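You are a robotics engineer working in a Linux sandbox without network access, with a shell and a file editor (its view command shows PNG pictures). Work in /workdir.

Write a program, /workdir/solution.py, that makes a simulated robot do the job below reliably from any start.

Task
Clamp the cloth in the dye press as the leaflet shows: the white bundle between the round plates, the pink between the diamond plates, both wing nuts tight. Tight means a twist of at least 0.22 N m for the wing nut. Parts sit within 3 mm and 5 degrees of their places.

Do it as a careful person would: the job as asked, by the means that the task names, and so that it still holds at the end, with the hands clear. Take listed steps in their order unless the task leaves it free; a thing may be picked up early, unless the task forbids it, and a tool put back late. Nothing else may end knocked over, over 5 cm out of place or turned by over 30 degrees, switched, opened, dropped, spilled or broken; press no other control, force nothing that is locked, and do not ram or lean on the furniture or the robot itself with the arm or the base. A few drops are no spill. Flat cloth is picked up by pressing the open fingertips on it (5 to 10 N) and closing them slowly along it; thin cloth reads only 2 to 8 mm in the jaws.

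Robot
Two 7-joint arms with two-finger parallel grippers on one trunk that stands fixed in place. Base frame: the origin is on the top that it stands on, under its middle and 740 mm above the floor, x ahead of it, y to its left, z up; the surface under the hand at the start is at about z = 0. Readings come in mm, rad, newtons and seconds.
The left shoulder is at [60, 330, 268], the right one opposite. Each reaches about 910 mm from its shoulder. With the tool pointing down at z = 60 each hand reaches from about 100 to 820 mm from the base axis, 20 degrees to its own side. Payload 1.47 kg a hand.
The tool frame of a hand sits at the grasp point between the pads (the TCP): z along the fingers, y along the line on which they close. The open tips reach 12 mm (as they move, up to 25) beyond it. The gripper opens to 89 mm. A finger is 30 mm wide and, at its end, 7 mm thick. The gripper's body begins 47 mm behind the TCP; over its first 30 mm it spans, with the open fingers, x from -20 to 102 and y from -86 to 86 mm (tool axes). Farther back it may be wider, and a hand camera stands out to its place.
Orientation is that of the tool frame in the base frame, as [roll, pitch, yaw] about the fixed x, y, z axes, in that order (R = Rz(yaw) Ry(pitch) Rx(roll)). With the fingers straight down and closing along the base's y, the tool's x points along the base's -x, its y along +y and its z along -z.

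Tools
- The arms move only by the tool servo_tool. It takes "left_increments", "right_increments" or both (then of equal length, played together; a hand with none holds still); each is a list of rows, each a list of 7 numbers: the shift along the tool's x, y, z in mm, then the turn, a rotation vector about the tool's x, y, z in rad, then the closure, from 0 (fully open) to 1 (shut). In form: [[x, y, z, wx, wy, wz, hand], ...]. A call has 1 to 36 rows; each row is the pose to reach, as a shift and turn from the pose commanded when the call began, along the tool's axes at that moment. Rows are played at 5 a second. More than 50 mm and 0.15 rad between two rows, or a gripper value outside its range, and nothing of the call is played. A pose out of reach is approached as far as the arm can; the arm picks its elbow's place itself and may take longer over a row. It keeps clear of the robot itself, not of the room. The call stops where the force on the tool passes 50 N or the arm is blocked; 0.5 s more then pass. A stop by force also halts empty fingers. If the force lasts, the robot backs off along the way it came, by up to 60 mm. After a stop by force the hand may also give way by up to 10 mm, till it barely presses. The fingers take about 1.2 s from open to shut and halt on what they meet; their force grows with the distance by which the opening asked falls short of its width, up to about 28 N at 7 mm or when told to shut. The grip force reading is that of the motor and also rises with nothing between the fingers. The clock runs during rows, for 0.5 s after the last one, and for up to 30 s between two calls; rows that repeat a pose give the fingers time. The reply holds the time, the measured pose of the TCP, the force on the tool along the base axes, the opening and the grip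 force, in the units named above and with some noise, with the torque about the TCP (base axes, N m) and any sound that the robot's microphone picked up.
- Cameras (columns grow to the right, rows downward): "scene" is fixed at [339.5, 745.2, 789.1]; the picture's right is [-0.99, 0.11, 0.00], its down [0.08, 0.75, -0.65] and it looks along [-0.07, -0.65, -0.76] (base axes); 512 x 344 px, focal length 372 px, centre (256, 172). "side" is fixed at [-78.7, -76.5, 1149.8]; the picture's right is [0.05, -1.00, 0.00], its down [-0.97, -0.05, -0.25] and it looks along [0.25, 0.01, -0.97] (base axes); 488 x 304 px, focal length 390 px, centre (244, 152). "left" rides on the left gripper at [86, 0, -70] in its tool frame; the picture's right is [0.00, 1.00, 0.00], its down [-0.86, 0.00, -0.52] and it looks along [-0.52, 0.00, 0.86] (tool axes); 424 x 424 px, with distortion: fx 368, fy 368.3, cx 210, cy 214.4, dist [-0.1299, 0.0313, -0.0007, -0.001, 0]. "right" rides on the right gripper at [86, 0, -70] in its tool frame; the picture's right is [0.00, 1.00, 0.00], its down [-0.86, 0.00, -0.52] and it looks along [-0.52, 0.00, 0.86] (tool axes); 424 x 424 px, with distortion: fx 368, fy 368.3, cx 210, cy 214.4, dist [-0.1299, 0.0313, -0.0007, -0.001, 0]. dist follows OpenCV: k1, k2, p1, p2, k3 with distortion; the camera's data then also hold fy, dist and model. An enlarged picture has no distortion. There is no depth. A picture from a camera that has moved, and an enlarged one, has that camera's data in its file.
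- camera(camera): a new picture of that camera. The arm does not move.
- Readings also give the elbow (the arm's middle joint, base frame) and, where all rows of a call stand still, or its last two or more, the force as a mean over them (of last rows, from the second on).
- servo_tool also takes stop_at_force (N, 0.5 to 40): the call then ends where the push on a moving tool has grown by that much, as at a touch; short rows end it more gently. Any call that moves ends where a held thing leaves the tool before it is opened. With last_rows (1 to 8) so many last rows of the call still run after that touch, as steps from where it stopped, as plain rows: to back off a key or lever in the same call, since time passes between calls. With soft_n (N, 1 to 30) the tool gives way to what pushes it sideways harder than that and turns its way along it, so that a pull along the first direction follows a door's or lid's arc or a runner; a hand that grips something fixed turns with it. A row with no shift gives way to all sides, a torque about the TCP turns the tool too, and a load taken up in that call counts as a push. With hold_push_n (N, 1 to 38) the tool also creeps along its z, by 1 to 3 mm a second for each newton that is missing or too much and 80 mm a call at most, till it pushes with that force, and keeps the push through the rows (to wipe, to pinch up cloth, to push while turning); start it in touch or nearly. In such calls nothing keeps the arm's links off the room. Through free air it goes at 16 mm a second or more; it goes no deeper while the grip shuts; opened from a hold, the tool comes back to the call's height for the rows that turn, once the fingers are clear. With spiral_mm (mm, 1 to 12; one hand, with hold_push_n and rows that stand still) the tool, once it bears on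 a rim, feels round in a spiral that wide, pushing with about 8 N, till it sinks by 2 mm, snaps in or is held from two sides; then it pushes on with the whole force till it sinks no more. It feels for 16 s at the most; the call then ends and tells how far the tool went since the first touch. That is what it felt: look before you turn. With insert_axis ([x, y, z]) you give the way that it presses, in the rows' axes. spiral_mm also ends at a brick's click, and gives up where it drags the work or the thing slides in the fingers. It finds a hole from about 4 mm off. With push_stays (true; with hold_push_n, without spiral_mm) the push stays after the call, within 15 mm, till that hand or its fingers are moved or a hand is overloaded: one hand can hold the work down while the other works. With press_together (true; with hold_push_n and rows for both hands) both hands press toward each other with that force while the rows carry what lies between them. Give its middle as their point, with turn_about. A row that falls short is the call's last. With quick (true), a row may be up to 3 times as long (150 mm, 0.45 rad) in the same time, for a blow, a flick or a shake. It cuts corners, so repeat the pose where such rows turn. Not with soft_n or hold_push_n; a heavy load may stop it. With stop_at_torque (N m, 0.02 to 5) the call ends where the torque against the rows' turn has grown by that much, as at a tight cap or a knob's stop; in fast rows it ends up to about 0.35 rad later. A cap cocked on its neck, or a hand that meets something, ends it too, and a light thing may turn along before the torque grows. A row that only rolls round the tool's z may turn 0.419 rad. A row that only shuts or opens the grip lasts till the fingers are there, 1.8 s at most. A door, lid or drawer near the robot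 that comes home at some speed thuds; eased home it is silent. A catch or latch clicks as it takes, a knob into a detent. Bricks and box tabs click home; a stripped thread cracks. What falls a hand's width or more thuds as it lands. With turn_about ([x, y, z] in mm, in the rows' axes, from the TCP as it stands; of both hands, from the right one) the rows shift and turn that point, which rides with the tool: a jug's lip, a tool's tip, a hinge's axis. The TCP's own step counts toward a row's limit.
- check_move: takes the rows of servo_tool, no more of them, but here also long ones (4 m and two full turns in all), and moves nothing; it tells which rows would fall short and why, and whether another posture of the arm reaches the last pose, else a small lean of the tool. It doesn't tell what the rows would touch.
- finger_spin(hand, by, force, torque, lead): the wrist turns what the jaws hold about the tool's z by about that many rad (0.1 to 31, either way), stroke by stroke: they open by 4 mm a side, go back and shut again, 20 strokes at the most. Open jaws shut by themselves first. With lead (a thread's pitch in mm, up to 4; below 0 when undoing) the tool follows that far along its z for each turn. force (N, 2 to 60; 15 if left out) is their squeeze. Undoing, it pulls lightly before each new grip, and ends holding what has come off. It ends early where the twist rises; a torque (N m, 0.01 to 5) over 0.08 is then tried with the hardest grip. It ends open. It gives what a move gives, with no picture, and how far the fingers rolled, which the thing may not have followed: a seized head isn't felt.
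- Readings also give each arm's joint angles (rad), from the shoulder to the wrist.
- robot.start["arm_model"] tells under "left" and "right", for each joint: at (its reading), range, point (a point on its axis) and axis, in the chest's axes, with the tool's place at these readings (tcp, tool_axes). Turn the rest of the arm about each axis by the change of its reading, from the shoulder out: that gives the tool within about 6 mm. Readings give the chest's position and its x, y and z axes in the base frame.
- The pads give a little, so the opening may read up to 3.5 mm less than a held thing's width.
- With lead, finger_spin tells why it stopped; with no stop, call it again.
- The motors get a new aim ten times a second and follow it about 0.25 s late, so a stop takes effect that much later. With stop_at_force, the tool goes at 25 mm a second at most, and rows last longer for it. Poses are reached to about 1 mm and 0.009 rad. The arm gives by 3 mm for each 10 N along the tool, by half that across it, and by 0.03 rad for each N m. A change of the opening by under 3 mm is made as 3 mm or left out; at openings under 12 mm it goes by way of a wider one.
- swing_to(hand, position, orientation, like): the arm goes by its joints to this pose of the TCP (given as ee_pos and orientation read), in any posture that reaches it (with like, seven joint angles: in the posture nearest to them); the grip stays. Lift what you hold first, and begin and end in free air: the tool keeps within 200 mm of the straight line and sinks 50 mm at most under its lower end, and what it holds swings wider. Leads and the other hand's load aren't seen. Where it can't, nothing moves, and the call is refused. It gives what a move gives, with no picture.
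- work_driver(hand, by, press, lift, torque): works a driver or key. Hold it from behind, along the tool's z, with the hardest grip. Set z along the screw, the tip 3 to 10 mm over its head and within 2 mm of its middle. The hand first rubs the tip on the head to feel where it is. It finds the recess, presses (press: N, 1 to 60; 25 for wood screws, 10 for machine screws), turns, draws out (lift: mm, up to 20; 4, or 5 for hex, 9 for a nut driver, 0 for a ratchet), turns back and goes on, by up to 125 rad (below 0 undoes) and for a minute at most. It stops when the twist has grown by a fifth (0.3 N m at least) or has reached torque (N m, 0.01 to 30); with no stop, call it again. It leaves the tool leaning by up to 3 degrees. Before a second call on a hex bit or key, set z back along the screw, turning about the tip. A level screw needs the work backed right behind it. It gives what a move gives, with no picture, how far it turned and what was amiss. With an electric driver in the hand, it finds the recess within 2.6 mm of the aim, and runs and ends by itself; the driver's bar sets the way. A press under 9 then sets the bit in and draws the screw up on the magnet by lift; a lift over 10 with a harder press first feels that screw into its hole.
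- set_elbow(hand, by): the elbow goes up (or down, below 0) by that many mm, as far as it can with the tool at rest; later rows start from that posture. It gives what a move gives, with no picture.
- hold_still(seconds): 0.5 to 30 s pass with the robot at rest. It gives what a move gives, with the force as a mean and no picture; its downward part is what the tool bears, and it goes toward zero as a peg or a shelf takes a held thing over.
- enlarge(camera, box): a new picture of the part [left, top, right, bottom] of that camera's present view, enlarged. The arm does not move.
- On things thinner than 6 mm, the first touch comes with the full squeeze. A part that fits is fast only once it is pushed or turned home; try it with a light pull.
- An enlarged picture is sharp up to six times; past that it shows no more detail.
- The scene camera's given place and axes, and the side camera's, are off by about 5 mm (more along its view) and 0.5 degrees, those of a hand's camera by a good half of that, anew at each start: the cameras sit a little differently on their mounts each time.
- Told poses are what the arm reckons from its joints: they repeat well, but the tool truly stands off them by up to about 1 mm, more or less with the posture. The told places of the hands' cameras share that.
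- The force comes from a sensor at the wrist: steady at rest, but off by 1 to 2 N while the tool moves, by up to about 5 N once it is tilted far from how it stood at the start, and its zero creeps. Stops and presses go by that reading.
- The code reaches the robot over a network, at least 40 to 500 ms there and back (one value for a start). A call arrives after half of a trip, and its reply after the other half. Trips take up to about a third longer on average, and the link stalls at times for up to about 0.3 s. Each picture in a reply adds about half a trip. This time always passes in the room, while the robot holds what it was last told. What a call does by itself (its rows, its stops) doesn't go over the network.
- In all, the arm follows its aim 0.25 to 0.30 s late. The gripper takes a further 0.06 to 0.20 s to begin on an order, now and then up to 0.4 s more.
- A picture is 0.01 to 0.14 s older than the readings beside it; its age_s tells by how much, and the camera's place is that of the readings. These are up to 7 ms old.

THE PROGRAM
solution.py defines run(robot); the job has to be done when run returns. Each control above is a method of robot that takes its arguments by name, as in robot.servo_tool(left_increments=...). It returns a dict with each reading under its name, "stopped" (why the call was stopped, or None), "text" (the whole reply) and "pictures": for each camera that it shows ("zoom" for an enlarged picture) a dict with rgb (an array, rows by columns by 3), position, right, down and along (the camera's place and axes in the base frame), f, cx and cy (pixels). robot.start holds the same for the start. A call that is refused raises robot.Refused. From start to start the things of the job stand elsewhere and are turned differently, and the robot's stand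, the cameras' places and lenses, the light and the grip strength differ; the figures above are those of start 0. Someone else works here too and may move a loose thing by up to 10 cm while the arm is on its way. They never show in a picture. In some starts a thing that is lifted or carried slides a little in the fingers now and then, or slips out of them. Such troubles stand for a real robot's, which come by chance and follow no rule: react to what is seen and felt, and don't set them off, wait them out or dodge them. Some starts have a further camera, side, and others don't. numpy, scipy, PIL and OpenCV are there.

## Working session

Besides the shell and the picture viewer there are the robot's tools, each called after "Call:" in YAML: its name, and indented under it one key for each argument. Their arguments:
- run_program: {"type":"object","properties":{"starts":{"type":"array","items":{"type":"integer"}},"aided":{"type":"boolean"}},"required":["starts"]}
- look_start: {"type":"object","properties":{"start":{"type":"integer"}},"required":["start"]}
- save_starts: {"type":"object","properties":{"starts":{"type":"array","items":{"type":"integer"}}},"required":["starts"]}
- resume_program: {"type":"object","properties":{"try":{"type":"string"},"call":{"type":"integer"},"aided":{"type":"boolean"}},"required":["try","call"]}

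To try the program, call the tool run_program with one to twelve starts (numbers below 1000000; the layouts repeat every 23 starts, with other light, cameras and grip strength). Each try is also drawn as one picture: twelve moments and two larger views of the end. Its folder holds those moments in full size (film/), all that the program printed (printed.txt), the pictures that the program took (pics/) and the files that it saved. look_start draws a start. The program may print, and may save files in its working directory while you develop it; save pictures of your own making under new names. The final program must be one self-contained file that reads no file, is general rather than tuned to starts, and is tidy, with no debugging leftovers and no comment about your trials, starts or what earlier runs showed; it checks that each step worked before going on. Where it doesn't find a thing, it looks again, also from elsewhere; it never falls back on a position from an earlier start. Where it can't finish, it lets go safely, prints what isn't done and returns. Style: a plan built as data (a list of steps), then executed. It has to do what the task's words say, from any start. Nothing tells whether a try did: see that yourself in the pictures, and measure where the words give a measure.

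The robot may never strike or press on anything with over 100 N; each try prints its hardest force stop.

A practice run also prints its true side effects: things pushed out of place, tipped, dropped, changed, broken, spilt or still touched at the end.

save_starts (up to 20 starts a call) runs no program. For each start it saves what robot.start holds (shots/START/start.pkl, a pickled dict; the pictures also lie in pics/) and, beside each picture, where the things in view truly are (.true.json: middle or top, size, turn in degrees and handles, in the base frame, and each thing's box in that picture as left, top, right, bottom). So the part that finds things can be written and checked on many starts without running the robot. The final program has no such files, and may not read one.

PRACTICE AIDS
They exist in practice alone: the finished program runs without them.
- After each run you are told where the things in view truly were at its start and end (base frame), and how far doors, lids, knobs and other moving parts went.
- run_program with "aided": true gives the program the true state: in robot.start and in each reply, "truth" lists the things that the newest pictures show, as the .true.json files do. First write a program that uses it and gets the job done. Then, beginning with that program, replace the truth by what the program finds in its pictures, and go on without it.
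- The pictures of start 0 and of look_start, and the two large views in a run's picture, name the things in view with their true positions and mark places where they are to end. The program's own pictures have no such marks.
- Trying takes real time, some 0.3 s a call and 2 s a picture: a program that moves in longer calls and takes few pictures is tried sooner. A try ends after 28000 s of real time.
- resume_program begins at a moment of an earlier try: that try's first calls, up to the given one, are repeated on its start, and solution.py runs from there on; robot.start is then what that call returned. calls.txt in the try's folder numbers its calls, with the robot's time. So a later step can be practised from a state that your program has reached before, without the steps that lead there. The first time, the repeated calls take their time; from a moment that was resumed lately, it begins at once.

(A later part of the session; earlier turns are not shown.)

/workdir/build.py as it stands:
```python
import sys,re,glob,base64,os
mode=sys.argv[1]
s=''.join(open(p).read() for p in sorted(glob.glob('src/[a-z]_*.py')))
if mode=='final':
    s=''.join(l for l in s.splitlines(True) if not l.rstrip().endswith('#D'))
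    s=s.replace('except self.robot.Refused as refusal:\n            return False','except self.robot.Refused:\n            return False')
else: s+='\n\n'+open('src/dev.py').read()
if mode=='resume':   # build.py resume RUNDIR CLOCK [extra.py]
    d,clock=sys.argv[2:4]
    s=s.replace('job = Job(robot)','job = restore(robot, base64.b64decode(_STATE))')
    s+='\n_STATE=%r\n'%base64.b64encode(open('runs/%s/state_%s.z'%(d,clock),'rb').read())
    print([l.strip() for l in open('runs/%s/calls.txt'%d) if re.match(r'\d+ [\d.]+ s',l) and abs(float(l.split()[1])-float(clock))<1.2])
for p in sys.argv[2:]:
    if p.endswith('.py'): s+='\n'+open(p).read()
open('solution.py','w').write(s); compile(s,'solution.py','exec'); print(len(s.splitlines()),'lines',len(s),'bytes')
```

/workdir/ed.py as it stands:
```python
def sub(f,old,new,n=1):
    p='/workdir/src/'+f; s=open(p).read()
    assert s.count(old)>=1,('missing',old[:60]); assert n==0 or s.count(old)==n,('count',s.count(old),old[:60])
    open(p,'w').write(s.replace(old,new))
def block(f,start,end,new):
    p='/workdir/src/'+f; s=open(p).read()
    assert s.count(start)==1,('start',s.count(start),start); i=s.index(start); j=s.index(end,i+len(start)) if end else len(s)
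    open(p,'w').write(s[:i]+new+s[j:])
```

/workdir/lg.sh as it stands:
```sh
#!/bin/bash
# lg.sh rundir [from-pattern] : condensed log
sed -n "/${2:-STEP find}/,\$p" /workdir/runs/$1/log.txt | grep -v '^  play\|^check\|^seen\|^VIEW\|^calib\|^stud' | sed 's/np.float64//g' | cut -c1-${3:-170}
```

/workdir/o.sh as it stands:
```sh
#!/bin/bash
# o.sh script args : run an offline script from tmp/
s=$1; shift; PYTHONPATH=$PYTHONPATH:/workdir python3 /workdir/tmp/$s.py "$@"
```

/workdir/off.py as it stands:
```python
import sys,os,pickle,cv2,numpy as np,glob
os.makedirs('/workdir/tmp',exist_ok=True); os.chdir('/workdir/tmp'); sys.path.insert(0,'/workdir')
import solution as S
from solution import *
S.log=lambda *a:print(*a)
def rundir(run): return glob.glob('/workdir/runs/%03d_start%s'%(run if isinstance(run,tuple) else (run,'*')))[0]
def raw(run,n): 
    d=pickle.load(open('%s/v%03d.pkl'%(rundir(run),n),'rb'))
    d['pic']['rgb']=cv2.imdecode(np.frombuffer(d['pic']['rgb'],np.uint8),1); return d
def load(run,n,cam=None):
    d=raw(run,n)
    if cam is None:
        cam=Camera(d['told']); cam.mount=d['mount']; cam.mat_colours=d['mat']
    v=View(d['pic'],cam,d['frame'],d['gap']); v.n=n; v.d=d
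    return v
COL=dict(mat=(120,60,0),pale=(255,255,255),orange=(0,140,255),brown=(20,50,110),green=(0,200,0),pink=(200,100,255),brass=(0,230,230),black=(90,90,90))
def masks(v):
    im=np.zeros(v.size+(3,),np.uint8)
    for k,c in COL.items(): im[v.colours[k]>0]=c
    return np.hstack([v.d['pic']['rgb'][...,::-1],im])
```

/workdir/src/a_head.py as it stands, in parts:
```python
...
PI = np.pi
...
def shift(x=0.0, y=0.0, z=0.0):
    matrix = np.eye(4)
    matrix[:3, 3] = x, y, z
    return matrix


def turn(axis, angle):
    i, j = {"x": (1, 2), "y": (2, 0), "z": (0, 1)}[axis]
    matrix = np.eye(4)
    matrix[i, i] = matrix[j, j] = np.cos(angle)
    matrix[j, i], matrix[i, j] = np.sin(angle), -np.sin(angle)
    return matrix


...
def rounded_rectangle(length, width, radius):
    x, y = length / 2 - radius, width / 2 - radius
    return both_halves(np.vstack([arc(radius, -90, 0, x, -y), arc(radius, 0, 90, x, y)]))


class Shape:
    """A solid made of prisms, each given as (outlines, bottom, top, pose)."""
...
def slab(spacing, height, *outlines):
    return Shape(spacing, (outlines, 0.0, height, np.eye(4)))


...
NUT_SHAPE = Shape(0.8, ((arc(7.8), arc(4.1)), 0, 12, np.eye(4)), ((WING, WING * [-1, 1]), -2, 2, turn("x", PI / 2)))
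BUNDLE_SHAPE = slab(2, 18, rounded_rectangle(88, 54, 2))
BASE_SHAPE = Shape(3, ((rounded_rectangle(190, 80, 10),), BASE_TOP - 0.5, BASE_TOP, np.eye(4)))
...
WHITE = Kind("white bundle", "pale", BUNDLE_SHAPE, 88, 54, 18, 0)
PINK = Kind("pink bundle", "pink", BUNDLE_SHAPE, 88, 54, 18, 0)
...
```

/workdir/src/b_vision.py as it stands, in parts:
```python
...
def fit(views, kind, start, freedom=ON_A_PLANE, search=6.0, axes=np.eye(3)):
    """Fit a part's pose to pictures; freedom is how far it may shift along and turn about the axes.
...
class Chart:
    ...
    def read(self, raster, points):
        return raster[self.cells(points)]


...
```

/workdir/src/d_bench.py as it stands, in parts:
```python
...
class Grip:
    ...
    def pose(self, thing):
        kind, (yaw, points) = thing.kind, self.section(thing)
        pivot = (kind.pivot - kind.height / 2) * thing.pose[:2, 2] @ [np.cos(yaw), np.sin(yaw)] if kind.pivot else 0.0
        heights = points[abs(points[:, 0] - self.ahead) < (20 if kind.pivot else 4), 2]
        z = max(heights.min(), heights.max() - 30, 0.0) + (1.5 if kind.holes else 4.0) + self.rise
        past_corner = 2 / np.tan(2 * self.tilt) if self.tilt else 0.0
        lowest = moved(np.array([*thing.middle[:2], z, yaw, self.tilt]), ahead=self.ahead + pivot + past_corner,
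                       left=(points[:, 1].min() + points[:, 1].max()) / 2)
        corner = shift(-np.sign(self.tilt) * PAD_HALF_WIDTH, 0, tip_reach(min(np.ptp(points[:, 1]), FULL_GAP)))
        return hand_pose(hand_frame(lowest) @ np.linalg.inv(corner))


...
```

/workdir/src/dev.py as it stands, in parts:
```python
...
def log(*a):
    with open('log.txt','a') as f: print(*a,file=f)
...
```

View /workdir/my/s1.png

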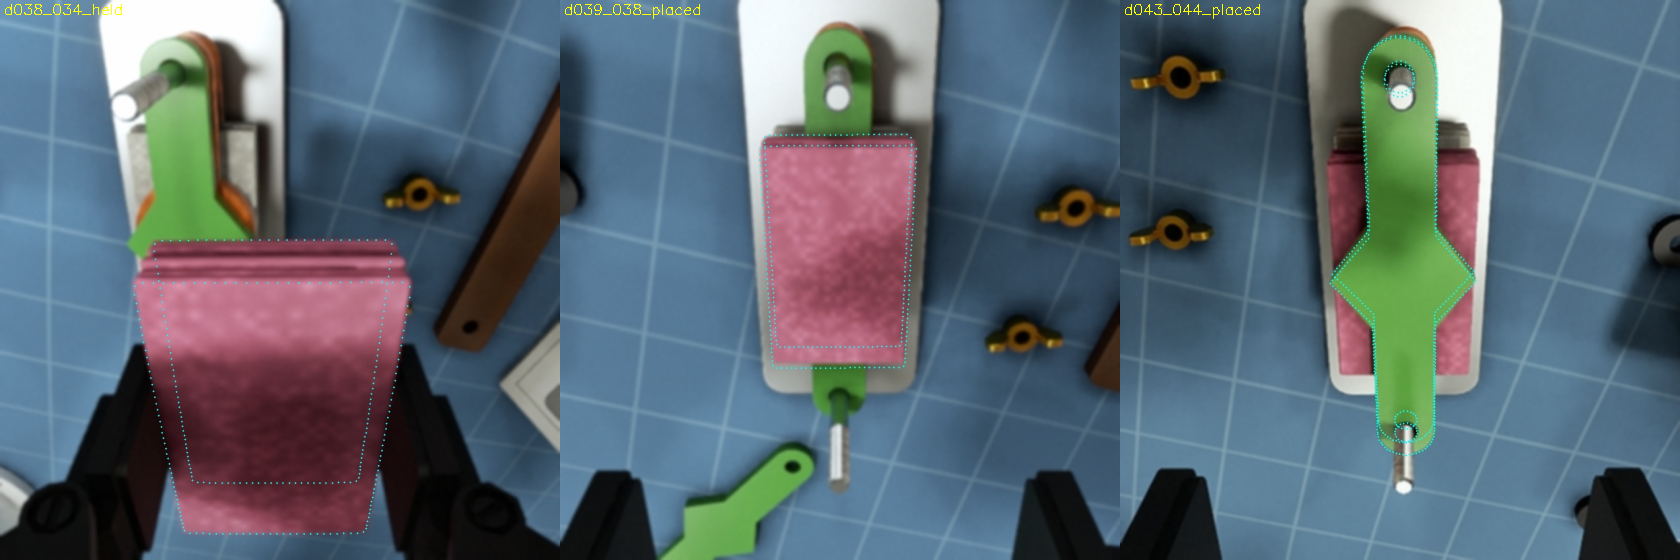

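```bash
cd /workdir; cat > tmp/st.py <<'E'
import glob,re,numpy as np,sys
num=lambda s:[float(x) for x in re.findall(r'-?\d+\.?\d*',s)]
rows={}
for d in sorted(glob.glob('/workdir/runs/0*')):
    if int(d.split('/')[-1][:3])<int(sys.argv[1]): continue
    try: L=open(d+'/log.txt').read().replace('np.float64','').splitlines()
    except: continue
    ih=None
    for l in L:
        if l.startswith('VIEW'): vn=int(l.split()[1])
        if l.startswith('INHAND'): kind=l[7:l.index('[')].strip(); ih=num(l); ihv=vn
        if l.startswith('  play'): side=l.split()[1]; yaw=num(l[l.index('['):])[3]
        if l.startswith('LOWER'): left=num(l[l.index('left'):])[0]; hy=yaw; hs=side
        if l.startswith('PRESS'): py=np.radians(num(l)[2])
        if l.startswith('INPLACE') and ih and 'nut' not in l and 'washer' not in l:
            o=num(l); sg=-np.sign(np.cos(hy-py))
            rows.setdefault(kind,[]).append((ih[3],ih[5],ih[7],left,sg*o[0]))
            if 'bundle' in kind: print(d[-12:],ihv,vn,hs,kind,'dx %.2f dz %.2f tilt %.3f left %.2f result(toward camera) %.2f'%rows[kind][-1])
            ih=None
for k,v in rows.items(): print(k,len(v),np.round(np.median(v,0),3),np.round(np.std(v,0),2))
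E
./o.sh st 9
```

```text
/011_start20 19 20 l white bundle dx -1.10 dz 1.21 tilt 0.002 left -1.19 result(toward camera) 0.78
/011_start20 40 41 r pink bundle dx -0.54 dz 6.61 tilt 0.072 left 0.23 result(toward camera) 0.98
/012_start20 18 19 l white bundle dx -0.37 dz 1.13 tilt -0.000 left -1.13 result(toward camera) 1.38
/012_start20 32 33 r pink bundle dx 0.03 dz 0.75 tilt 0.028 left 0.09 result(toward camera) 1.91
/013_start12 25 26 l white bundle dx -0.97 dz 1.79 tilt 0.012 left -1.33 result(toward camera) 0.81
/013_start12 41 42 r pink bundle dx -1.47 dz 1.09 tilt 0.017 left -0.69 result(toward camera) 0.44
/013_start20 31 32 l white bundle dx 1.46 dz 1.27 tilt 0.002 left -1.27 result(toward camera) 1.27
/013_start20 49 50 r pink bundle dx 0.21 dz 0.73 tilt 0.025 left 0.18 result(toward camera) 0.84
s/013_start4 18 19 l white bundle dx -3.85 dz 1.72 tilt 0.019 left -0.66 result(toward camera) -0.53
s/013_start4 32 33 r pink bundle dx 0.19 dz 1.06 tilt 0.020 left -0.37 result(toward camera) 0.03
/014_start12 26 27 l white bundle dx -2.27 dz 0.91 tilt -0.001 left -0.91 result(toward camera) 0.97
/014_start12 38 39 r pink bundle dx -1.58 dz 1.18 tilt 0.018 left -0.90 result(toward camera) 1.59
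s/014_start4 18 19 l white bundle dx -0.56 dz 1.60 tilt 0.016 left -0.93 result(toward camera) 0.27
s/014_start4 32 33 r pink bundle dx -0.39 dz 1.36 tilt 0.015 left -0.79 result(toward camera) 0.36
round plate 17 [-0.04   0.52  -0.005 -0.31   0.28 ] [0.18 1.14 0.   0.26 0.42]
white bundle 7 [-0.97   1.27   0.002 -1.13   0.81 ] [1.53 0.31 0.01 0.22 0.61]
diamond plate 13 [ 0.02   0.01  -0.013 -0.19   0.04 ] [0.25 0.42 0.01 0.45 0.36]
pink bundle 7 [-0.39  1.09  0.02 -0.37  0.84] [0.7  1.96 0.02 0.45 0.63]
clamp bar 6 [-0.105  0.645 -0.002 -1.095 -0.07 ] [0.38 0.31 0.01 0.39 0.28]
```

```bash
cd /workdir; cat > tmp/b1.py <<'E'
from off import *
import dataclasses
cases=[((11,20),19,WHITE),((12,20),18,WHITE),((12,20),32,PINK),((13,12),25,WHITE),((13,12),41,PINK),((13,20),31,WHITE),((13,20),49,PINK),((13,4),18,WHITE),((13,4),32,PINK),((14,12),26,WHITE),((14,12),38,PINK),((14,4),18,WHITE),((14,4),32,PINK)]
for r,n,k in cases:
    v=load(r,n); F=v.carrier; H=shift(-4,0,26.5)@turn('y',PI); out=[]
    for L,W,b in ((88,54,0),(88,53.5,0),(88,54,1),(88,53.6,1)):
        kk=dataclasses.replace(k,shape=Shape(2,((rounded_rectangle(L,W,2),),b,18,np.eye(4))))
        p,_=fit([v],kk,F@H,(5,2,5,0,0,.1),8,F[:3,:3]); p,s=fit([v],kk,p,(5,2,5,0,.05,.1),3,F[:3,:3]); h=np.linalg.inv(F)@p
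        out.append('%5.1f %5.1f %6.3f %.2f'%(h[0,3],h[2,3],Rotation.from_matrix(h[:3,:3]@H[:3,:3].T).as_rotvec()[1],s))
    print(r,n,' | '.join(out),round(v.d['gap'],1))
E
./o.sh b1
```

```text
(11, 20) 19  -5.8  27.8  0.002 0.99 |  -5.4  27.3  0.009 0.97 |  -5.4  27.8 -0.003 0.97 |  -5.0  27.3  0.004 0.98 53.9
(12, 20) 18  -5.0  27.4  0.002 0.99 |  -4.6  26.9  0.010 0.98 |  -4.6  27.4 -0.002 0.99 |  -4.3  26.9  0.004 0.99 53.9
(12, 20) 32  -4.9  27.7  0.026 0.99 |  -4.4  27.2  0.034 1.00 |  -4.4  27.7  0.021 1.00 |  -4.0  27.2  0.028 1.00 53.9
(13, 12) 25  -4.5  28.4  0.012 0.96 |  -4.1  28.0  0.018 0.92 |  -4.0  28.3  0.008 0.99 |  -3.7  27.9  0.014 0.96 54.0
(13, 12) 41  -5.7  27.4  0.013 0.98 |  -5.2  26.8  0.021 0.98 |  -5.3  27.4  0.008 0.99 |  -4.9  26.9  0.014 0.99 54.0
(13, 20) 31  -2.4  27.4  0.001 0.98 |  -2.0  26.9  0.009 0.98 |  -1.9  27.3 -0.002 0.98 |  -1.6  26.8  0.003 0.97 53.9
(13, 20) 49  -3.9  26.7  0.027 0.97 |  -3.4  26.0  0.036 1.00 |  -3.5  26.6  0.022 0.98 |  -3.1  26.1  0.028 0.99 53.9
(13, 4) 18  -7.7  28.1  0.019 0.97 |  -7.1  27.4  0.029 0.96 |  -7.2  27.9  0.015 0.97 |  -6.7  27.4  0.022 0.97 53.9
(13, 4) 32  -3.7  28.0  0.021 0.97 |  -3.3  27.4  0.028 0.98 |  -3.3  27.9  0.017 0.99 |  -2.9  27.4  0.023 0.98 53.9
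(14, 12) 26  -5.8  27.1 -0.001 0.97 |  -5.3  26.5  0.007 0.98 |  -5.4  27.0 -0.006 0.99 |  -5.0  26.6  0.001 0.96 54.0
(14, 12) 38  -4.3  26.9  0.015 0.98 |  -3.8  26.4  0.023 0.98 |  -3.8  26.8  0.011 0.99 |  -3.4  26.3  0.017 1.00 54.0
(14, 4) 18  -4.4  28.2  0.017 0.97 |  -4.0  27.8  0.024 0.88 |  -3.9  28.1  0.013 0.98 |  -3.6  27.7  0.019 0.97 53.9
(14, 4) 32  -4.2  27.5  0.017 0.97 |  -3.8  27.0  0.024 0.97 |  -3.7  27.4  0.013 1.00 |  -3.4  27.0  0.019 0.98 53.9
```

```bash
cd /workdir; cat > tmp/e1.py <<'E'
from ed import *
sub('a_head.py','BUNDLE_SHAPE = slab(2, 18, rounded_rectangle(88, 54, 2))','BUNDLE_SHAPE = Shape(2, ((rounded_rectangle(88, 53.6, 2),), 1, 18, np.eye(4)))')
sub('d_bench.py','(1.5 if kind.holes else 4.0)','(1.5 if kind.holes else 3.0)')
E
python3 tmp/e1.py; python3 build.py dev
```

```text
1929 lines 96391 bytes
```

Call:
run_program:
  starts: [18,30,23,11,22,6]

```text
start 18: the program ran to its end; ended at 145 s after 82 calls; force stops 0; side effects: none; picture: runs/016_start18/film.png
truly, at the start (base frame, mm): dye press base middle [94.0, -163.0, 59.0], turned 74.0 degrees; round plate middle [172.0, 45.0, 5.0], turned -80.0 degrees; white cloth bundle middle [236.0, 228.0, 9.0], turned -68.0 degrees; round plate middle [346.0, 126.0, 5.0], turned -102.0 degrees; diamond plate middle [214.0, -320.0, 5.0], turned -84.0 degrees; pink cloth bundle middle [280.0, -508.0, 9.0], turned -51.0 degrees; diamond plate middle [312.0, -353.0, 5.0], turned -90.0 degrees; clamp bar middle [430.0, 18.0, 6.0], turned 86.0 degrees; thick washer middle [339.0, -120.0, 4.0], turned 48.0 degrees; thick washer middle [304.0, -183.0, 4.0], turned 167.0 degrees; wing nut middle [225.0, -180.0, 8.0], turned 128.0 degrees; wing nut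 middle [283.0, -64.0, 10.0], turned 40.0 degrees; sealed dye tub middle [515.0, -480.0, 42.0], turned -74.0 degrees; sealed dye tub middle [355.0, -650.0, 42.0], turned -83.0 degrees; leaflet middle [578.0, -184.0, 133.0], turned -90.0 degrees; sealed dye tub middle [605.0, -650.0, 42.0], turned -65.0 degrees
truly, at the end (base frame, mm): dye press base middle [94.0, -163.0, 59.0], turned 74.0 degrees; round plate middle [172.0, 45.0, 5.0], turned -80.0 degrees; white cloth bundle middle [236.0, 228.0, 9.0], turned -68.0 degrees; round plate middle [346.0, 126.0, 5.0], turned -102.0 degrees; diamond plate middle [214.0, -320.0, 5.0], turned -84.0 degrees; pink cloth bundle middle [280.0, -508.0, 9.0], turned -51.0 degrees; diamond plate middle [312.0, -353.0, 5.0], turned -90.0 degrees; clamp bar middle [430.0, 18.0, 6.0], turned 86.0 degrees; thick washer middle [339.0, -120.0, 4.0], turned 48.0 degrees; thick washer middle [304.0, -183.0, 4.0], turned 167.0 degrees; wing nut middle [225.0, -180.0, 8.0], turned 128.0 degrees; wing nut middle [283.0, -64.0, 10.0], turned 40.0 degrees; sealed dye tub middle [355.0, -650.0, 42.0], turned -83.0 degrees; sealed dye tub middle [355.0, 450.0, 42.0], turned -110.0 degrees
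find the press and room to work round it: the press can't be slid to where there is room
find the press and room to work round it: the press can't be slid to where there is room
find the press and room to work round it: the press can't be slid to where there is room
Not done: find the press and room to work round it; first round plate; white bundle; second round plate; first diamond plate; pink bundle; second diamond plate; clamp bar; first washer; second washer; put on the first wing nut; put on the second wing nut; run the first wing nut down; run the second wing nut down; tighten the first wing nut; tighten the second wing nut; move the hands clear

start 30: the program ran to its end; ended at 1581 s after 859 calls; force stops 0; side effects: none; picture: runs/016_start30/film.png
truly, at the start (base frame, mm): dye press base middle [222.0, 207.0, 59.0], turned 94.0 degrees; round plate middle [198.0, 415.0, 5.0], turned -102.0 degrees; white cloth bundle middle [352.0, 595.0, 9.0], turned -89.0 degrees; round plate middle [321.0, 420.0, 5.0], turned -90.0 degrees; diamond plate middle [127.0, -24.0, 5.0], turned -81.0 degrees; pink cloth bundle middle [185.0, -190.0, 9.0], turned 169.0 degrees; diamond plate middle [280.0, -3.0, 5.0], turned -79.0 degrees; clamp bar middle [410.0, -8.0, 6.0], turned 87.0 degrees; thick washer middle [446.0, 348.0, 4.0], turned -84.0 degrees; thick washer middle [406.0, 212.0, 4.0], turned 118.0 degrees; wing nut middle [300.0, 284.0, 8.0], turned 100.0 degrees; wing nut middle [312.0, 123.0, 10.0], turned 13.0 degrees; leaflet middle [588.0, 153.0, 133.0], turned -94.0 degrees; sealed dye tub middle [515.0, 580.0, 42.0], turned -101.0 degrees; sealed dye tub middle [515.0, -180.0, 42.0], turned -74.0 degrees; sealed dye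 tub middle [355.0, 750.0, 42.0], turned -110.0 degrees
truly, at the end (base frame, mm): dye press base middle [222.0, 207.0, 59.0], turned 94.0 degrees; round plate middle [198.0, 415.0, 5.0], turned -102.0 degrees; white cloth bundle middle [352.0, 595.0, 9.0], turned -89.0 degrees; round plate middle [379.0, 301.0, 5.0], turned -30.0 degrees; diamond plate middle [127.0, -24.0, 5.0], turned -81.0 degrees; pink cloth bundle middle [185.0, -190.0, 9.0], turned 169.0 degrees; diamond plate middle [280.0, -3.0, 5.0], turned -79.0 degrees; clamp bar middle [410.0, -8.0, 6.0], turned 87.0 degrees; thick washer middle [446.0, 348.0, 4.0], turned -84.0 degrees; thick washer middle [406.0, 212.0, 4.0], turned 118.0 degrees; wing nut middle [300.0, 284.0, 8.0], turned 100.0 degrees; wing nut middle [312.0, 123.0, 10.0], turned 13.0 degrees; sealed dye tub middle [355.0, 750.0, 42.0], turned -110.0 degrees; sealed dye tub middle [515.0, 580.0, 42.0], turned -101.0 degrees
first round plate: the round plate could not be taken
first round plate: the round plate could not be taken
first round plate: the round plate could not be taken
Not done: first round plate; white bundle; second round plate; first diamond plate; pink bundle; second diamond plate; clamp bar; first washer; second washer; put on the first wing nut; put on the second wing nut; run the first wing nut down; run the second wing nut down; tighten the first wing nut; tighten the second wing nut; move the hands clear

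start 23: the program ran to its end; ended at 114 s after 61 calls; force stops 0; side effects: none; picture: runs/016_start23/film.png
truly, at the start (base frame, mm): dye press base middle [158.0, -34.0, 59.0], turned -1.0 degrees; round plate middle [160.0, 230.0, 5.0], turned -86.0 degrees; white cloth bundle middle [367.0, 402.0, 9.0], turned 84.0 degrees; round plate middle [325.0, 234.0, 5.0], turned -106.0 degrees; diamond plate middle [183.0, -239.0, 5.0], turned -118.0 degrees; pink cloth bundle middle [241.0, -487.0, 9.0], turned 155.0 degrees; diamond plate middle [318.0, -196.0, 5.0], turned -84.0 degrees; clamp bar middle [414.0, -95.0, 6.0], turned 95.0 degrees; thick washer middle [387.0, -259.0, 4.0], turned -83.0 degrees; thick washer middle [130.0, -115.0, 4.0], turned 117.0 degrees; wing nut middle [345.0, 73.0, 10.0], turned 13.0 degrees; wing nut middle [233.0, 87.0, 8.0], turned 45.0 degrees; leaflet middle [595.0, 24.0, 133.0], turned -89.0 degrees; sealed dye tub middle [515.0, -380.0, 42.0], turned -74.0 degrees; sealed dye tub middle [515.0, 380.0, 42.0], turned -101.0 degrees; sealed dye tub middle [355.0, -550.0, 42.0], turned -83.0 degrees
truly, at the end (base frame, mm): dye press base middle [158.0, -34.0, 59.0], turned -1.0 degrees; round plate middle [160.0, 230.0, 5.0], turned -86.0 degrees; white cloth bundle middle [367.0, 402.0, 9.0], turned 84.0 degrees; round plate middle [325.0, 234.0, 5.0], turned -106.0 degrees; diamond plate middle [183.0, -239.0, 5.0], turned -118.0 degrees; pink cloth bundle middle [241.0, -487.0, 9.0], turned 155.0 degrees; diamond plate middle [318.0, -196.0, 5.0], turned -84.0 degrees; clamp bar middle [414.0, -95.0, 6.0], turned 95.0 degrees; thick washer middle [387.0, -259.0, 4.0], turned -83.0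 degrees; thick washer middle [130.0, -115.0, 4.0], turned 117.0 degrees; wing nut middle [345.0, 73.0, 10.0], turned 13.0 degrees; wing nut middle [233.0, 87.0, 8.0], turned 45.0 degrees; sealed dye tub middle [355.0, -550.0, 42.0], turned -83.0 degrees; sealed dye tub middle [355.0, 550.0, 42.0], turned -110.0 degrees
find the press and room to work round it: the press can't be slid to where there is room
find the press and room to work round it: the press can't be slid to where there is room
find the press and room to work round it: the press can't be slid to where there is room
Not done: find the press and room to work round it; first round plate; white bundle; second round plate; first diamond plate; pink bundle; second diamond plate; clamp bar; first washer; second washer; put on the first wing nut; put on the second wing nut; run the first wing nut down; run the second wing nut down; tighten the first wing nut; tighten the second wing nut; move the hands clear

start 11: the program ran to its end; ended at 245 s after 176 calls; force stops 0; side effects: none; picture: runs/016_start11/film.png
truly, at the start (base frame, mm): dye press base middle [159.0, 69.0, 59.0], turned 7.0 degrees; round plate middle [173.0, 260.0, 5.0], turned -68.0 degrees; white cloth bundle middle [262.0, 434.0, 9.0], turned -177.0 degrees; round plate middle [287.0, 304.0, 5.0], turned -97.0 degrees; diamond plate middle [138.0, -120.0, 5.0], turned -128.0 degrees; pink cloth bundle middle [248.0, -334.0, 9.0], turned 162.0 degrees; diamond plate middle [300.0, -133.0, 5.0], turned -95.0 degrees; clamp bar middle [420.0, 165.0, 6.0], turned 96.0 degrees; thick washer middle [388.0, 336.0, 4.0], turned -54.0 degrees; thick washer middle [367.0, -99.0, 4.0], turned 74.0 degrees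; wing nut middle [329.0, 110.0, 10.0], turned 22.0 degrees; wing nut middle [370.0, 7.0, 10.0], turned 22.0 degrees; leaflet middle [583.0, 44.0, 133.0], turned -94.0 degrees; sealed dye tub middle [515.0, -280.0, 42.0], turned -74.0 degrees; sealed dye tub middle [515.0, 480.0, 42.0], turned -101.0 degrees; sealed dye tub middle [355.0, -450.0, 42.0], turned -83.0 degrees
truly, at the end (base frame, mm): dye press base middle [159.0, 69.0, 59.0], turned 7.0 degrees; round plate middle [173.0, 260.0, 5.0], turned -68.0 degrees; white cloth bundle middle [160.0, 68.0, 29.0], turned -173.0 degrees; round plate middle [159.0, 69.0, 16.0], turned -173.0 degrees; diamond plate middle [138.0, -120.0, 5.0], turned -128.0 degrees; pink cloth bundle middle [248.0, -334.0, 9.0], turned 162.0 degrees; diamond plate middle [300.0, -133.0, 5.0], turned -95.0 degrees; clamp bar middle [420.0, 165.0, 6.0], turned 96.0 degrees; thick washer middle [388.0, 336.0, 4.0], turned -54.0 degrees; thick washer middle [367.0, -99.0, 4.0], turned 74.0 degrees; wing nut middle [329.0, 110.0, 10.0], turned 22.0 degrees; wing nut middle [370.0, 7.0, 10.0], turned 22.0 degrees; sealed dye tub middle [355.0, 650.0, 42.0], turned -110.0 degrees; sealed dye tub middle [355.0, -450.0, 42.0], turned -83.0 degrees
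white bundle: the white bundle does not sit in its place
white bundle: the white bundle does not sit in its place
white bundle: the white bundle does not sit in its place
Not done: white bundle; second round plate; first diamond plate; pink bundle; second diamond plate; clamp bar; first washer; second washer; put on the first wing nut; put on the second wing nut; run the first wing nut down; run the second wing nut down; tighten the first wing nut; tighten the second wing nut; move the hands clear

start 22: the program ran to its end; ended at 1445 s after 781 calls; force stops 0; side effects: none; picture: runs/016_start22/film.png
truly, at the start (base frame, mm): dye press base middle [404.0, 180.0, 59.0], turned 97.0 degrees; round plate middle [106.0, 129.0, 5.0], turned -56.0 degrees; white cloth bundle middle [284.0, 301.0, 9.0], turned 81.0 degrees; round plate middle [242.0, 142.0, 5.0], turned -106.0 degrees; diamond plate middle [199.0, -298.0, 5.0], turned -82.0 degrees; pink cloth bundle middle [291.0, -511.0, 9.0], turned 29.0 degrees; diamond plate middle [302.0, -331.0, 5.0], turned -105.0 degrees; clamp bar middle [435.0, -113.0, 6.0], turned -75.0 degrees; thick washer middle [139.0, -60.0, 4.0], turned 82.0 degrees; thick washer middle [279.0, -207.0, 4.0], turned 154.0 degrees; wing nut middle [231.0, -111.0, 8.0], turned -159.0 degrees; wing nut middle [316.0, -62.0, 8.0], turned -51.0 degrees; leaflet middle [596.0, 8.0, 133.0], turned -92.0 degrees; sealed dye tub middle [515.0, 280.0, 42.0], turned -101.0 degrees; sealed dye tub middle [515.0, -480.0, 42.0], turned -74.0 degrees; sealed dye tub middle [355.0, 450.0, 42.0], turned -110.0 degrees
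truly, at the end (base frame, mm): dye press base middle [404.0, 174.0, 59.0], turned 94.0 degrees; round plate middle [404.0, 173.0, 42.0], turned 94.0 degrees; white cloth bundle middle [404.0, 174.0, 29.0], turned 95.0 degrees; round plate middle [403.0, 174.0, 16.0], turned -86.0 degrees; diamond plate middle [404.0, 173.0, 78.0], turned -86.0 degrees; pink cloth bundle middle [404.0, 175.0, 65.0], turned 94.0 degrees; diamond plate middle [404.0, 174.0, 51.0], turned -86.0 degrees; clamp bar middle [404.0, 174.0, 89.0], turned -86.0 degrees; thick washer middle [409.0, 106.0, 99.0], turned 114.0 degrees; thick washer middle [399.0, 241.0, 99.0], turned -166.0 degrees; wing nut middle [409.0, 106.0, 113.0], turned -151.0 degrees; wing nut middle [399.0, 241.0, 113.0], turned -74.0 degrees; sealed dye tub middle [355.0, -650.0, 42.0], turned -83.0 degrees; wound wool ball middle [335.0, 870.0, 32.0], turned 60.0 degrees; sealed dye tub middle [355.0, 450.0, 42.0], turned -110.0 degrees
white bundle: the white bundle does not sit in its place
white bundle: the white bundle does not sit in its place

start 6: the program ran to its end; ended at 1130 s after 840 calls; force stops 0; side effects: none; picture: runs/016_start6/film.png
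truly, at the start (base frame, mm): dye press base middle [186.0, -50.0, 59.0], turned -91.0 degrees; round plate middle [150.0, 144.0, 5.0], turned -92.0 degrees; white cloth bundle middle [326.0, 354.0, 9.0], turned 161.0 degrees; round plate middle [307.0, 116.0, 5.0], turned -77.0 degrees; diamond plate middle [158.0, -249.0, 5.0], turned -91.0 degrees; pink cloth bundle middle [148.0, -442.0, 9.0], turned 9.0 degrees; diamond plate middle [320.0, -246.0, 5.0], turned -91.0 degrees; clamp bar middle [-31.0, -160.0, 6.0], turned -107.0 degrees; thick washer middle [37.0, 126.0, 4.0], turned 169.0 degrees; thick washer middle [274.0, -99.0, 4.0], turned -42.0 degrees; wing nut middle [328.0, -51.0, 8.0], turned 108.0 degrees; wing nut middle [264.0, -24.0, 10.0], turned -6.0 degrees; sealed dye tub middle [465.0, -430.0, 42.0], turned -74.0 degrees; leaflet middle [534.0, -2.0, 133.0], turned -87.0 degrees; sealed dye tub middle [305.0, -600.0, 42.0], turned -83.0 degrees; sealed dye tub middle [555.0, -600.0, 42.0], turned -65.0 degrees
truly, at the end (base frame, mm): dye press base middle [185.0, -50.0, 59.0], turned -92.0 degrees; round plate middle [185.0, -50.0, 42.0], turned -92.0 degrees; white cloth bundle middle [185.0, -50.0, 29.0], turned 88.0 degrees; round plate middle [185.0, -50.0, 16.0], turned -91.0 degrees; diamond plate middle [184.0, -50.0, 78.0], turned 89.0 degrees; pink cloth bundle middle [185.0, -49.0, 65.0], turned 89.0 degrees; diamond plate middle [186.0, -50.0, 51.0], turned -92.0 degrees; clamp bar middle [185.0, -51.0, 89.0], turned 88.0 degrees; thick washer middle [186.0, 18.0, 99.0], turned 92.0 degrees; thick washer middle [183.0, -118.0, 99.0], turned 15.0 degrees; wing nut middle [187.0, 18.0, 113.0], turned 57.0 degrees; wing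 nut middle [183.0, -118.0, 113.0], turned 36.0 degrees; sealed dye tub middle [305.0, -600.0, 42.0], turned -83.0 degrees; sealed dye tub middle [305.0, 500.0, 42.0], turned -110.0 degrees; wound wool ball middle [285.0, 920.0, 32.0], turned 60.0 degrees
put on the second wing nut: the left arm was stopped: it fell short
```

```bash
cd /workdir; sed -n '/STEP first round/,$p' runs/016_start30/log.txt | grep -v '^  play\|^seen\|^VIEW' | sed 's/np.float64//g' | cut -c1-220 | head -22; echo; ./lg.sh 016_start11 'STEP white' | head -14; echo; ./lg.sh 016_start22 'STEP white' | grep 'INPLACE white\|PRESS' | cut -c1-90| tr '\n' ';'; grep -B6 TROUBLE runs/016_start6/log.txt | cut -c1-250; python3 mont.py my/s1.png 4 420 $(ls runs/016_start11/*placed* | sed -n 2,3p) $(ls runs/016_start22/*placed* | sed -n '2p;4p')
```

```text
STEP first round plate 0 104.6 15 14:40:31
check right [ 200.   -680.    330.      3.14    0.  ] every row is in reach
check left [320.07 420.03 168.     4.71  -0.  ] every row is in reach
check left [380.   300.   168.     5.76   0.  ] every row is in reach
PICK left round plate [320. 420.   4.] Grip(yaw=(4.706420475975326), tilt=0.0, ahead=(0.0), by=1, rise=0.0)
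check left [320.07 420.03 168.     4.71  -0.  ] every row is in reach
calib 6 [-0.68 -1.9   0.24 -0.77  0.46  0.24 21.17  0.99  0.69] 0.23689990552921358
calib 7 [-0.93 -1.96  0.05 -0.84  0.75  0.31 21.24  0.92  0.78] 0.21810461955331562
recognise round plate [321.23 419.57   0.  ] [-0.08  0.32  0.  ] 89.6 0.92 0.97
gripped 52.0 51.7 26.7 [ 0.2 -0.5  0.1]
SETDOWN [380.   300.    24.03   5.76   0.  ]
check left [380.   300.   168.     5.76   0.  ] every row is in reach
check left [381.19 300.   168.     2.61  -0.  ] every row is in reach
check left [380.   300.   168.     5.76   0.  ] every row is in reach
PICK left round plate [381. 300.   4.] Grip(yaw=(-3.6697588007136313), tilt=0.0, ahead=(0.0), by=1, rise=0.0)
check left [381.19 300.   168.     2.61  -0.  ] every row is in reach
calib 8 [-0.83 -1.83  0.05 -0.73  0.66  0.36 21.19  0.88  0.76] 0.20912351679118046
calib 9 [-0.78 -1.86  0.17 -0.75  0.57  0.34 21.18  0.88  0.73] 0.20257835278437852
recognise round plate [380.22 299.48   0.  ] [ 0.05 -0.22  0.  ] 149.8 0.89 0.97
gripped 52.0 51.7 27.3 [-0.2  0.   0.1]
SETDOWN [380.   300.    24.03   5.76   0.  ]
check left [380.   300.   168.     5.76   0.  ] every row is in reach

STEP white bundle 0 125.6 18 14:40:52
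PICK left white bundle [263. 429.   9.] Grip(yaw=(3.192746960747332), tilt=0.0, ahead=-4.0, by=1, rise=0.0)
recognise white bundle [262.79 434.28   0.  ] [0.35 0.52 0.  ] 2.8 0.79 0.93
gripped 54.0 53.6 20.9 [0.3 0.  0.5]
INHAND white bundle [-6.28  0.3  27.24] change [-2.35  0.27  0.63] [0.    0.02  0.005] 0.95 [0.49 0.36]
LOWER white bundle left 0.31 entry -7.69
PRESS left 157.72 69.2 7.22 136.18
INPLACE white bundle [-3.56  0.01  0.  ] -0.2 1.75
TROUBLE the white bundle does not sit in its place
STEP white bundle 1 163.1 19 14:41:24
PRESS left 158.02 69.28 7.24 136.11
INPLACE white bundle [-3.5   0.06  0.  ] -0.1 1.76
STEP white bundle 0 166.5 20 14:41:27
PICK left white bundle [154.  69.  29.] Grip(yaw=(3.264487890328062), tilt=0.0, ahead=-4.0, by=1, rise=0.0)

PRESS right 402.88 180.67 97.75 135.68;INPLACE white bundle [-1.78 -0.97  0.  ] -0.9 1.84;PRESS right 402.68 180.95 97.65 135.41;INPLACE white bundle [-1.96 -1.    0.  ] -0.8 1.83;PRESS right 403.28 180.68 97.83 135.6;INPLACE white bundle [-1.75 -0.68  0.  ] -0.1 1.83;PRESS right 403.31 180.45 97.8 136.04;INPLACE white bundle [-1.58 -0.7   0.  ] -0.1 1.83;PRESS right 403.77 180.45 97.4 135.97;PRESS right 403.62 180.63 97.27 135.3;PRESS right 403.6 180.61 97.24 135.34;PRESS left 404.47 180.16 97.42 136.16;PRESS left 404.17 180.39 97.2 136.09;PRESS left 404.35 179.99 97.38 135.55;PRESS left 404.1 179.8 97.32 135.48;PRESS right 404.36 174.26 95.22 135.59;PRESS left 404.77 173.8 94.94 135.43;PRESS left 404.82 173.8 94.92 135.46;PRESS left 404.12 173.19 94.68 135.25;PRESS left 403.73 173.36 94.72 135.4;PRESS left 404.19 173.44 94.3 135.55;recognise wing nut [ 316.69 -109.24    8.  ] [-0.14  0.13  0.  ] 149.9 0.8 0.92
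  play l 691.3 1 [339.12 -70.61  43.37   1.04   0.95] err [-0.3  0.7 -0.4] F [ 0.4 -0.6  0.4] M [ 0.1  -0.01 -0.08] gap 51.6 q7 -1.635   
  play l 693.1 6 [328.5  -88.9   28.25   1.04   0.95] err [-0.1  1.3 -0.5] F [ 0.3 -0.4  0.6] M [ 0.1  -0.01 -0.06] gap 51.6 q7 -1.63 {'stop_at_force': 5.0}  
  play l 696.4 1 [328.5  -88.9   28.25   1.04   0.95] err [ 2.1 -0.3  3.7] F [ 2.7 -1.8  9.3] M [-0.07 -0.03 -0.11] gap 15.6 q7 -1.641   
gripped 15.6 37.9 27.6 [ 2.5 -2.  10.4]
  play l 700.2 3 [344.02 -62.17  50.35   1.04   0.95] err [-2.4  1.5 -4.8] F [ 0.6 -0.8  0.4] M [ 0.15  0.01 -0.13] gap 15.6 q7 -1.634   
TROUBLE the left arm was stopped: it fell short
```

View /workdir/my/s1.png

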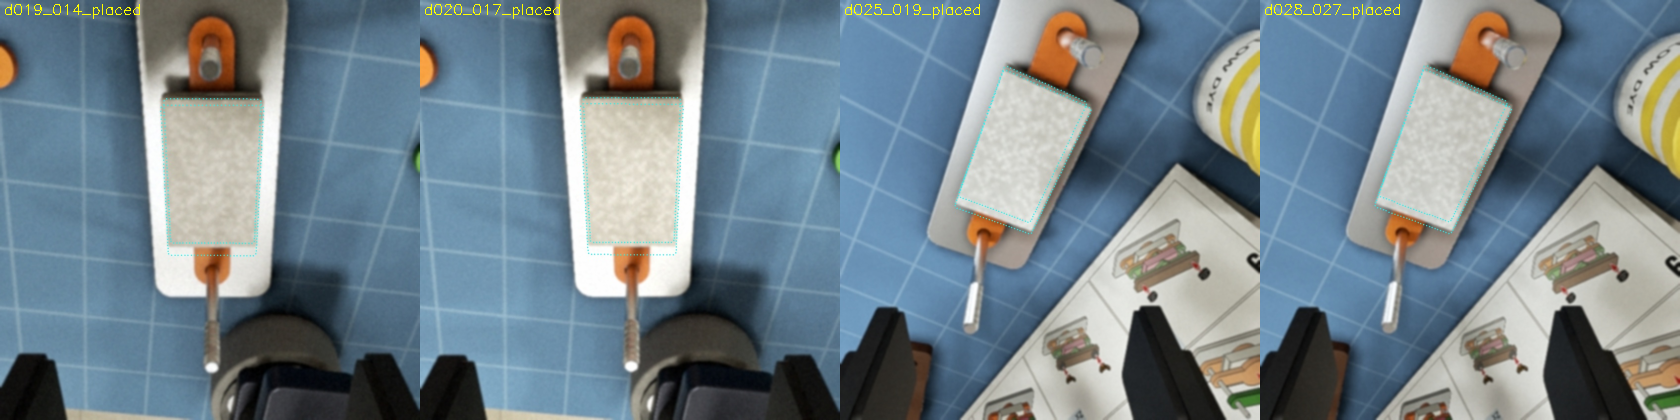

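```bash
cd /workdir; ls tmp/*.py | tr '\n' ' '; ./lg.sh 016_start6 'STEP put on the second' | grep -v TORQUE | head -24; echo; grep -B42 'PRESS right 404.36 174.26' runs/016_start22/log.txt | grep -v '^seen\|^check' | cut -c1-220 | tail -28; python3 mont.py my/s1.png 4 420 $(ls runs/016_start6/*wing_nut* | tail -3) $(ls runs/016_start22/*wing_nut* | head -1)
```

```text
tmp/a.py tmp/b1.py tmp/e1.py tmp/m1.py tmp/m2.py tmp/n1.py tmp/st.py tmp/tri.py tmp/w1.py tmp/x1.py STEP put on the second wing nut 0 650.6 42 14:48:49
PICK right wing nut [328. -51.   8.] Grip(yaw=(3.4512061953325768), tilt=0.0, ahead=(0.0), by=0, rise=0.0)
recognise wing nut [318.42 -53.84   8.  ] [0.5  0.12 0.  ] 107.8 0.82 0.98
gripped 38.4 38.6 27.8 [ 0.1  0.4 -0.3]
SETDOWN [321.75 -96.97  25.68   4.19   0.  ]
PICK left wing nut [319. -99.   8.] Grip(yaw=(1.0443208416657659), tilt=0.95, ahead=0.0, by=0, rise=0.0)
recognise wing nut [ 316.69 -109.24    8.  ] [-0.14  0.13  0.  ] 149.9 0.8 0.92
gripped 15.6 37.9 27.6 [ 2.5 -2.  10.4]
TROUBLE the left arm was stopped: it fell short
STEP put on the second wing nut 1 701.9 44 14:49:30
SETDOWN [306.98  92.08  32.03   1.05   0.95]
INPLACE put on the first wing nut [ 0.4  -0.04  0.  ] -27.0 1.52
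INPLACE put on the second wing nut [0. 0. 0.] 0.0 0.0
PRESS left 185.6 -50.43 88.86 135.2
INPLACE put on the second wing nut [ 0. -0.  0.] 0.0 0.0
STEP put on the second wing nut 0 718.3 44 14:49:47
PICK left wing nut [300.  80.   8.] Grip(yaw=(1.044057922333684), tilt=0.95, ahead=0.0, by=0, rise=0.0)
recognise wing nut [292.82  70.79   8.  ] [-1.85 -0.58  0.  ] 125.9 0.18 0.02
PICK left wing nut [285.  67.  10.] Grip(yaw=(3.3598992191417087), tilt=0.0, ahead=0.0, by=1, rise=0.0)
recognise wing nut [285.3   67.67   0.  ] [1.23 0.36 0.  ] 11.9 0.85 0.96
gripped 15.9 15.6 28.0 [ 0.6 -0.5  0.4]
INHAND wing nut [ 1.25 -0.01 25.48] change [-0.   -0.01 -0.41] [-0.    0.   -0.01] 0.9 [0.95 0.94]
LOWER put on the second wing nut left 0.51 entry -7.49
INPLACE put on the first wing nut [ 0.2  -0.34  0.  ] -28.6 1.53

  play r 824.4 6 [221.5  -18.38  26.58   5.77  -0.  ] err [-0.2 -0.3  0.1] F [0.2 0.  0.4] M [0.02 0.02 0.01] gap 28.4 q7 -0.585 {'stop_at_force': 5.0}  
  play r 826.2 1 [221.5  -18.38  26.58   5.77  -0.  ] err [-0.5 -0.5 -0.2] F [ 0.  -0.1  0.3] M [0.02 0.   0.01] gap 16.0 q7 -0.585   
gripped 16.0 15.6 28.1 [ 0.1 -0.1  0.4]
  play r 829.3 3 [221.5  -18.38  64.58   5.77  -0.  ] err [-1.3 -0.3  0.1] F [ 0.2 -0.1  0. ] M [0.02 0.03 0.01] gap 16.0 q7 -0.583   
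  play r 831.1 4 [221.5  -18.38 168.     5.77  -0.  ] err [-0.7 -0.6  0.7] F [-0.1  0.  -0.1] M [ 0.01 -0.02  0.  ] gap 16.0 q7 -0.588   
  play r 835.7 15 [374.63 104.11 168.     4.05  -0.01] err [-0.3 -1.3  0. ] F [-0.6  0.   0. ] M [ 0.01 -0.08  0.01] gap 16.0 q7 0.747   
VIEW 65 right 837.1
INHAND wing nut [ 0.08 -0.23 26.4 ] change [-0.  -0.2  0. ] [0.    0.    0.006] 0.87 [0.96 1.  ]
stud [-0.39  1.04  0.  ] 0.79
  play r 839.6 3 [412.54 113.38 168.     4.06  -0.01] err [-0.2 -1.   0.9] F [0.1 0.  0.1] M [0.   0.01 0.  ] gap 16.0 q7 0.66   
  play r 841.0 2 [412.54 113.38 148.4    4.06  -0.01] err [-0.6 -1.5  1.2] F [0.1 0.1 0.3] M [0.   0.02 0.01] gap 16.0 q7 0.667   
  play r 843.8 1 [413.13 114.57 148.4    4.06  -0.01] err [-0.3 -1.6  0.4] F [0.2 0.  0.2] M [0.01 0.03 0.  ] gap 16.0 q7 0.654   
  play r 846.4 1 [412.85 114.88 148.4    4.06  -0.01] err [ 0.1 -1.9  0.5] F [ 0.  -0.1  0. ] M [0.03 0.   0.01] gap 16.0 q7 0.656   
  play r 849.2 1 [412.56 115.18 148.4    4.06  -0.01] err [-0.5 -1.5  0.4] F [ 0.1 -0.2 -0.1] M [0.04 0.01 0.01] gap 16.0 q7 0.658   
  play r 851.8 9 [412.56 115.18 138.4    4.06  -0.01] err [-0.1 -1.1  5.1] F [ 0.4 -0.4  0.1] M [0.02 0.01 0.01] gap 16.0 q7 0.658 {'stop_at_force': 4.0} stopped in row 8 (right hand): the force on the tool changed by as
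BLOCKED -0.9
  play r 867.4 3 [412.5  114.1  143.5    4.06  -0.  ] err [-2.1 -7.3 -6.6] F [ 3.2  1.1 -0.3] M [0.08 0.06 0.03] gap 16.0 q7 0.691 {'hold_push_n': 5.0, 'spiral_mm': 4.0} stopped in row 3 (right hand): it sank and bears a
SPIRAL stopped in row 3 (right hand): it sank and bears again, or is held from two sides; the commanded pose is now the measured one the right tool went since the first touch: [-2.4, -6.6, -0.2]
  play r 869.1 5 [410.4  106.8  131.4    4.02   0.  ] err [ 0.3 -0.1  5.3] F [3.3 1.5 0.4] M [ 0.   -0.04  0.03] gap 16.0 q7 0.695 {'stop_at_force': 4.0} stopped in row 4 (right hand): the force on the tool changed by as
LOWER put on the first wing nut left 0.3 entry -7.7
  play r 870.8 1 [410.7  106.7  136.7    4.02   0.01] err [-1.4 -0.1 -0.2] F [ 0.1 -0.1  0.3] M [0.02 0.02 0.01] gap 28.0 q7 0.684   
  play r 872.6 4 [410.56 106.53 168.     4.02   0.01] err [-1.7  0.6 -0.1] F [ 0.1 -0.3  0. ] M [0.06 0.02 0.02] gap 28.0 q7 0.667   
  play r 875.4 4 [394.13 169.34 240.     4.02   0.  ] err [-1.6  0.5 -0.2] F [ 0.2 -0.3  0.2] M [0.06 0.01 0.02] gap 28.0 q7 0.641   
VIEW 66 right 876.8
INPLACE put on the first wing nut [ 6.35 -2.66  0.  ] -44.3 1.76
INPLACE put on the second wing nut [-0.  0.  0.] 0.0 0.0
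stud [ 3.15 -6.5   0.  ] 0.87
PRESS right 404.36 174.26 95.22 135.59
```

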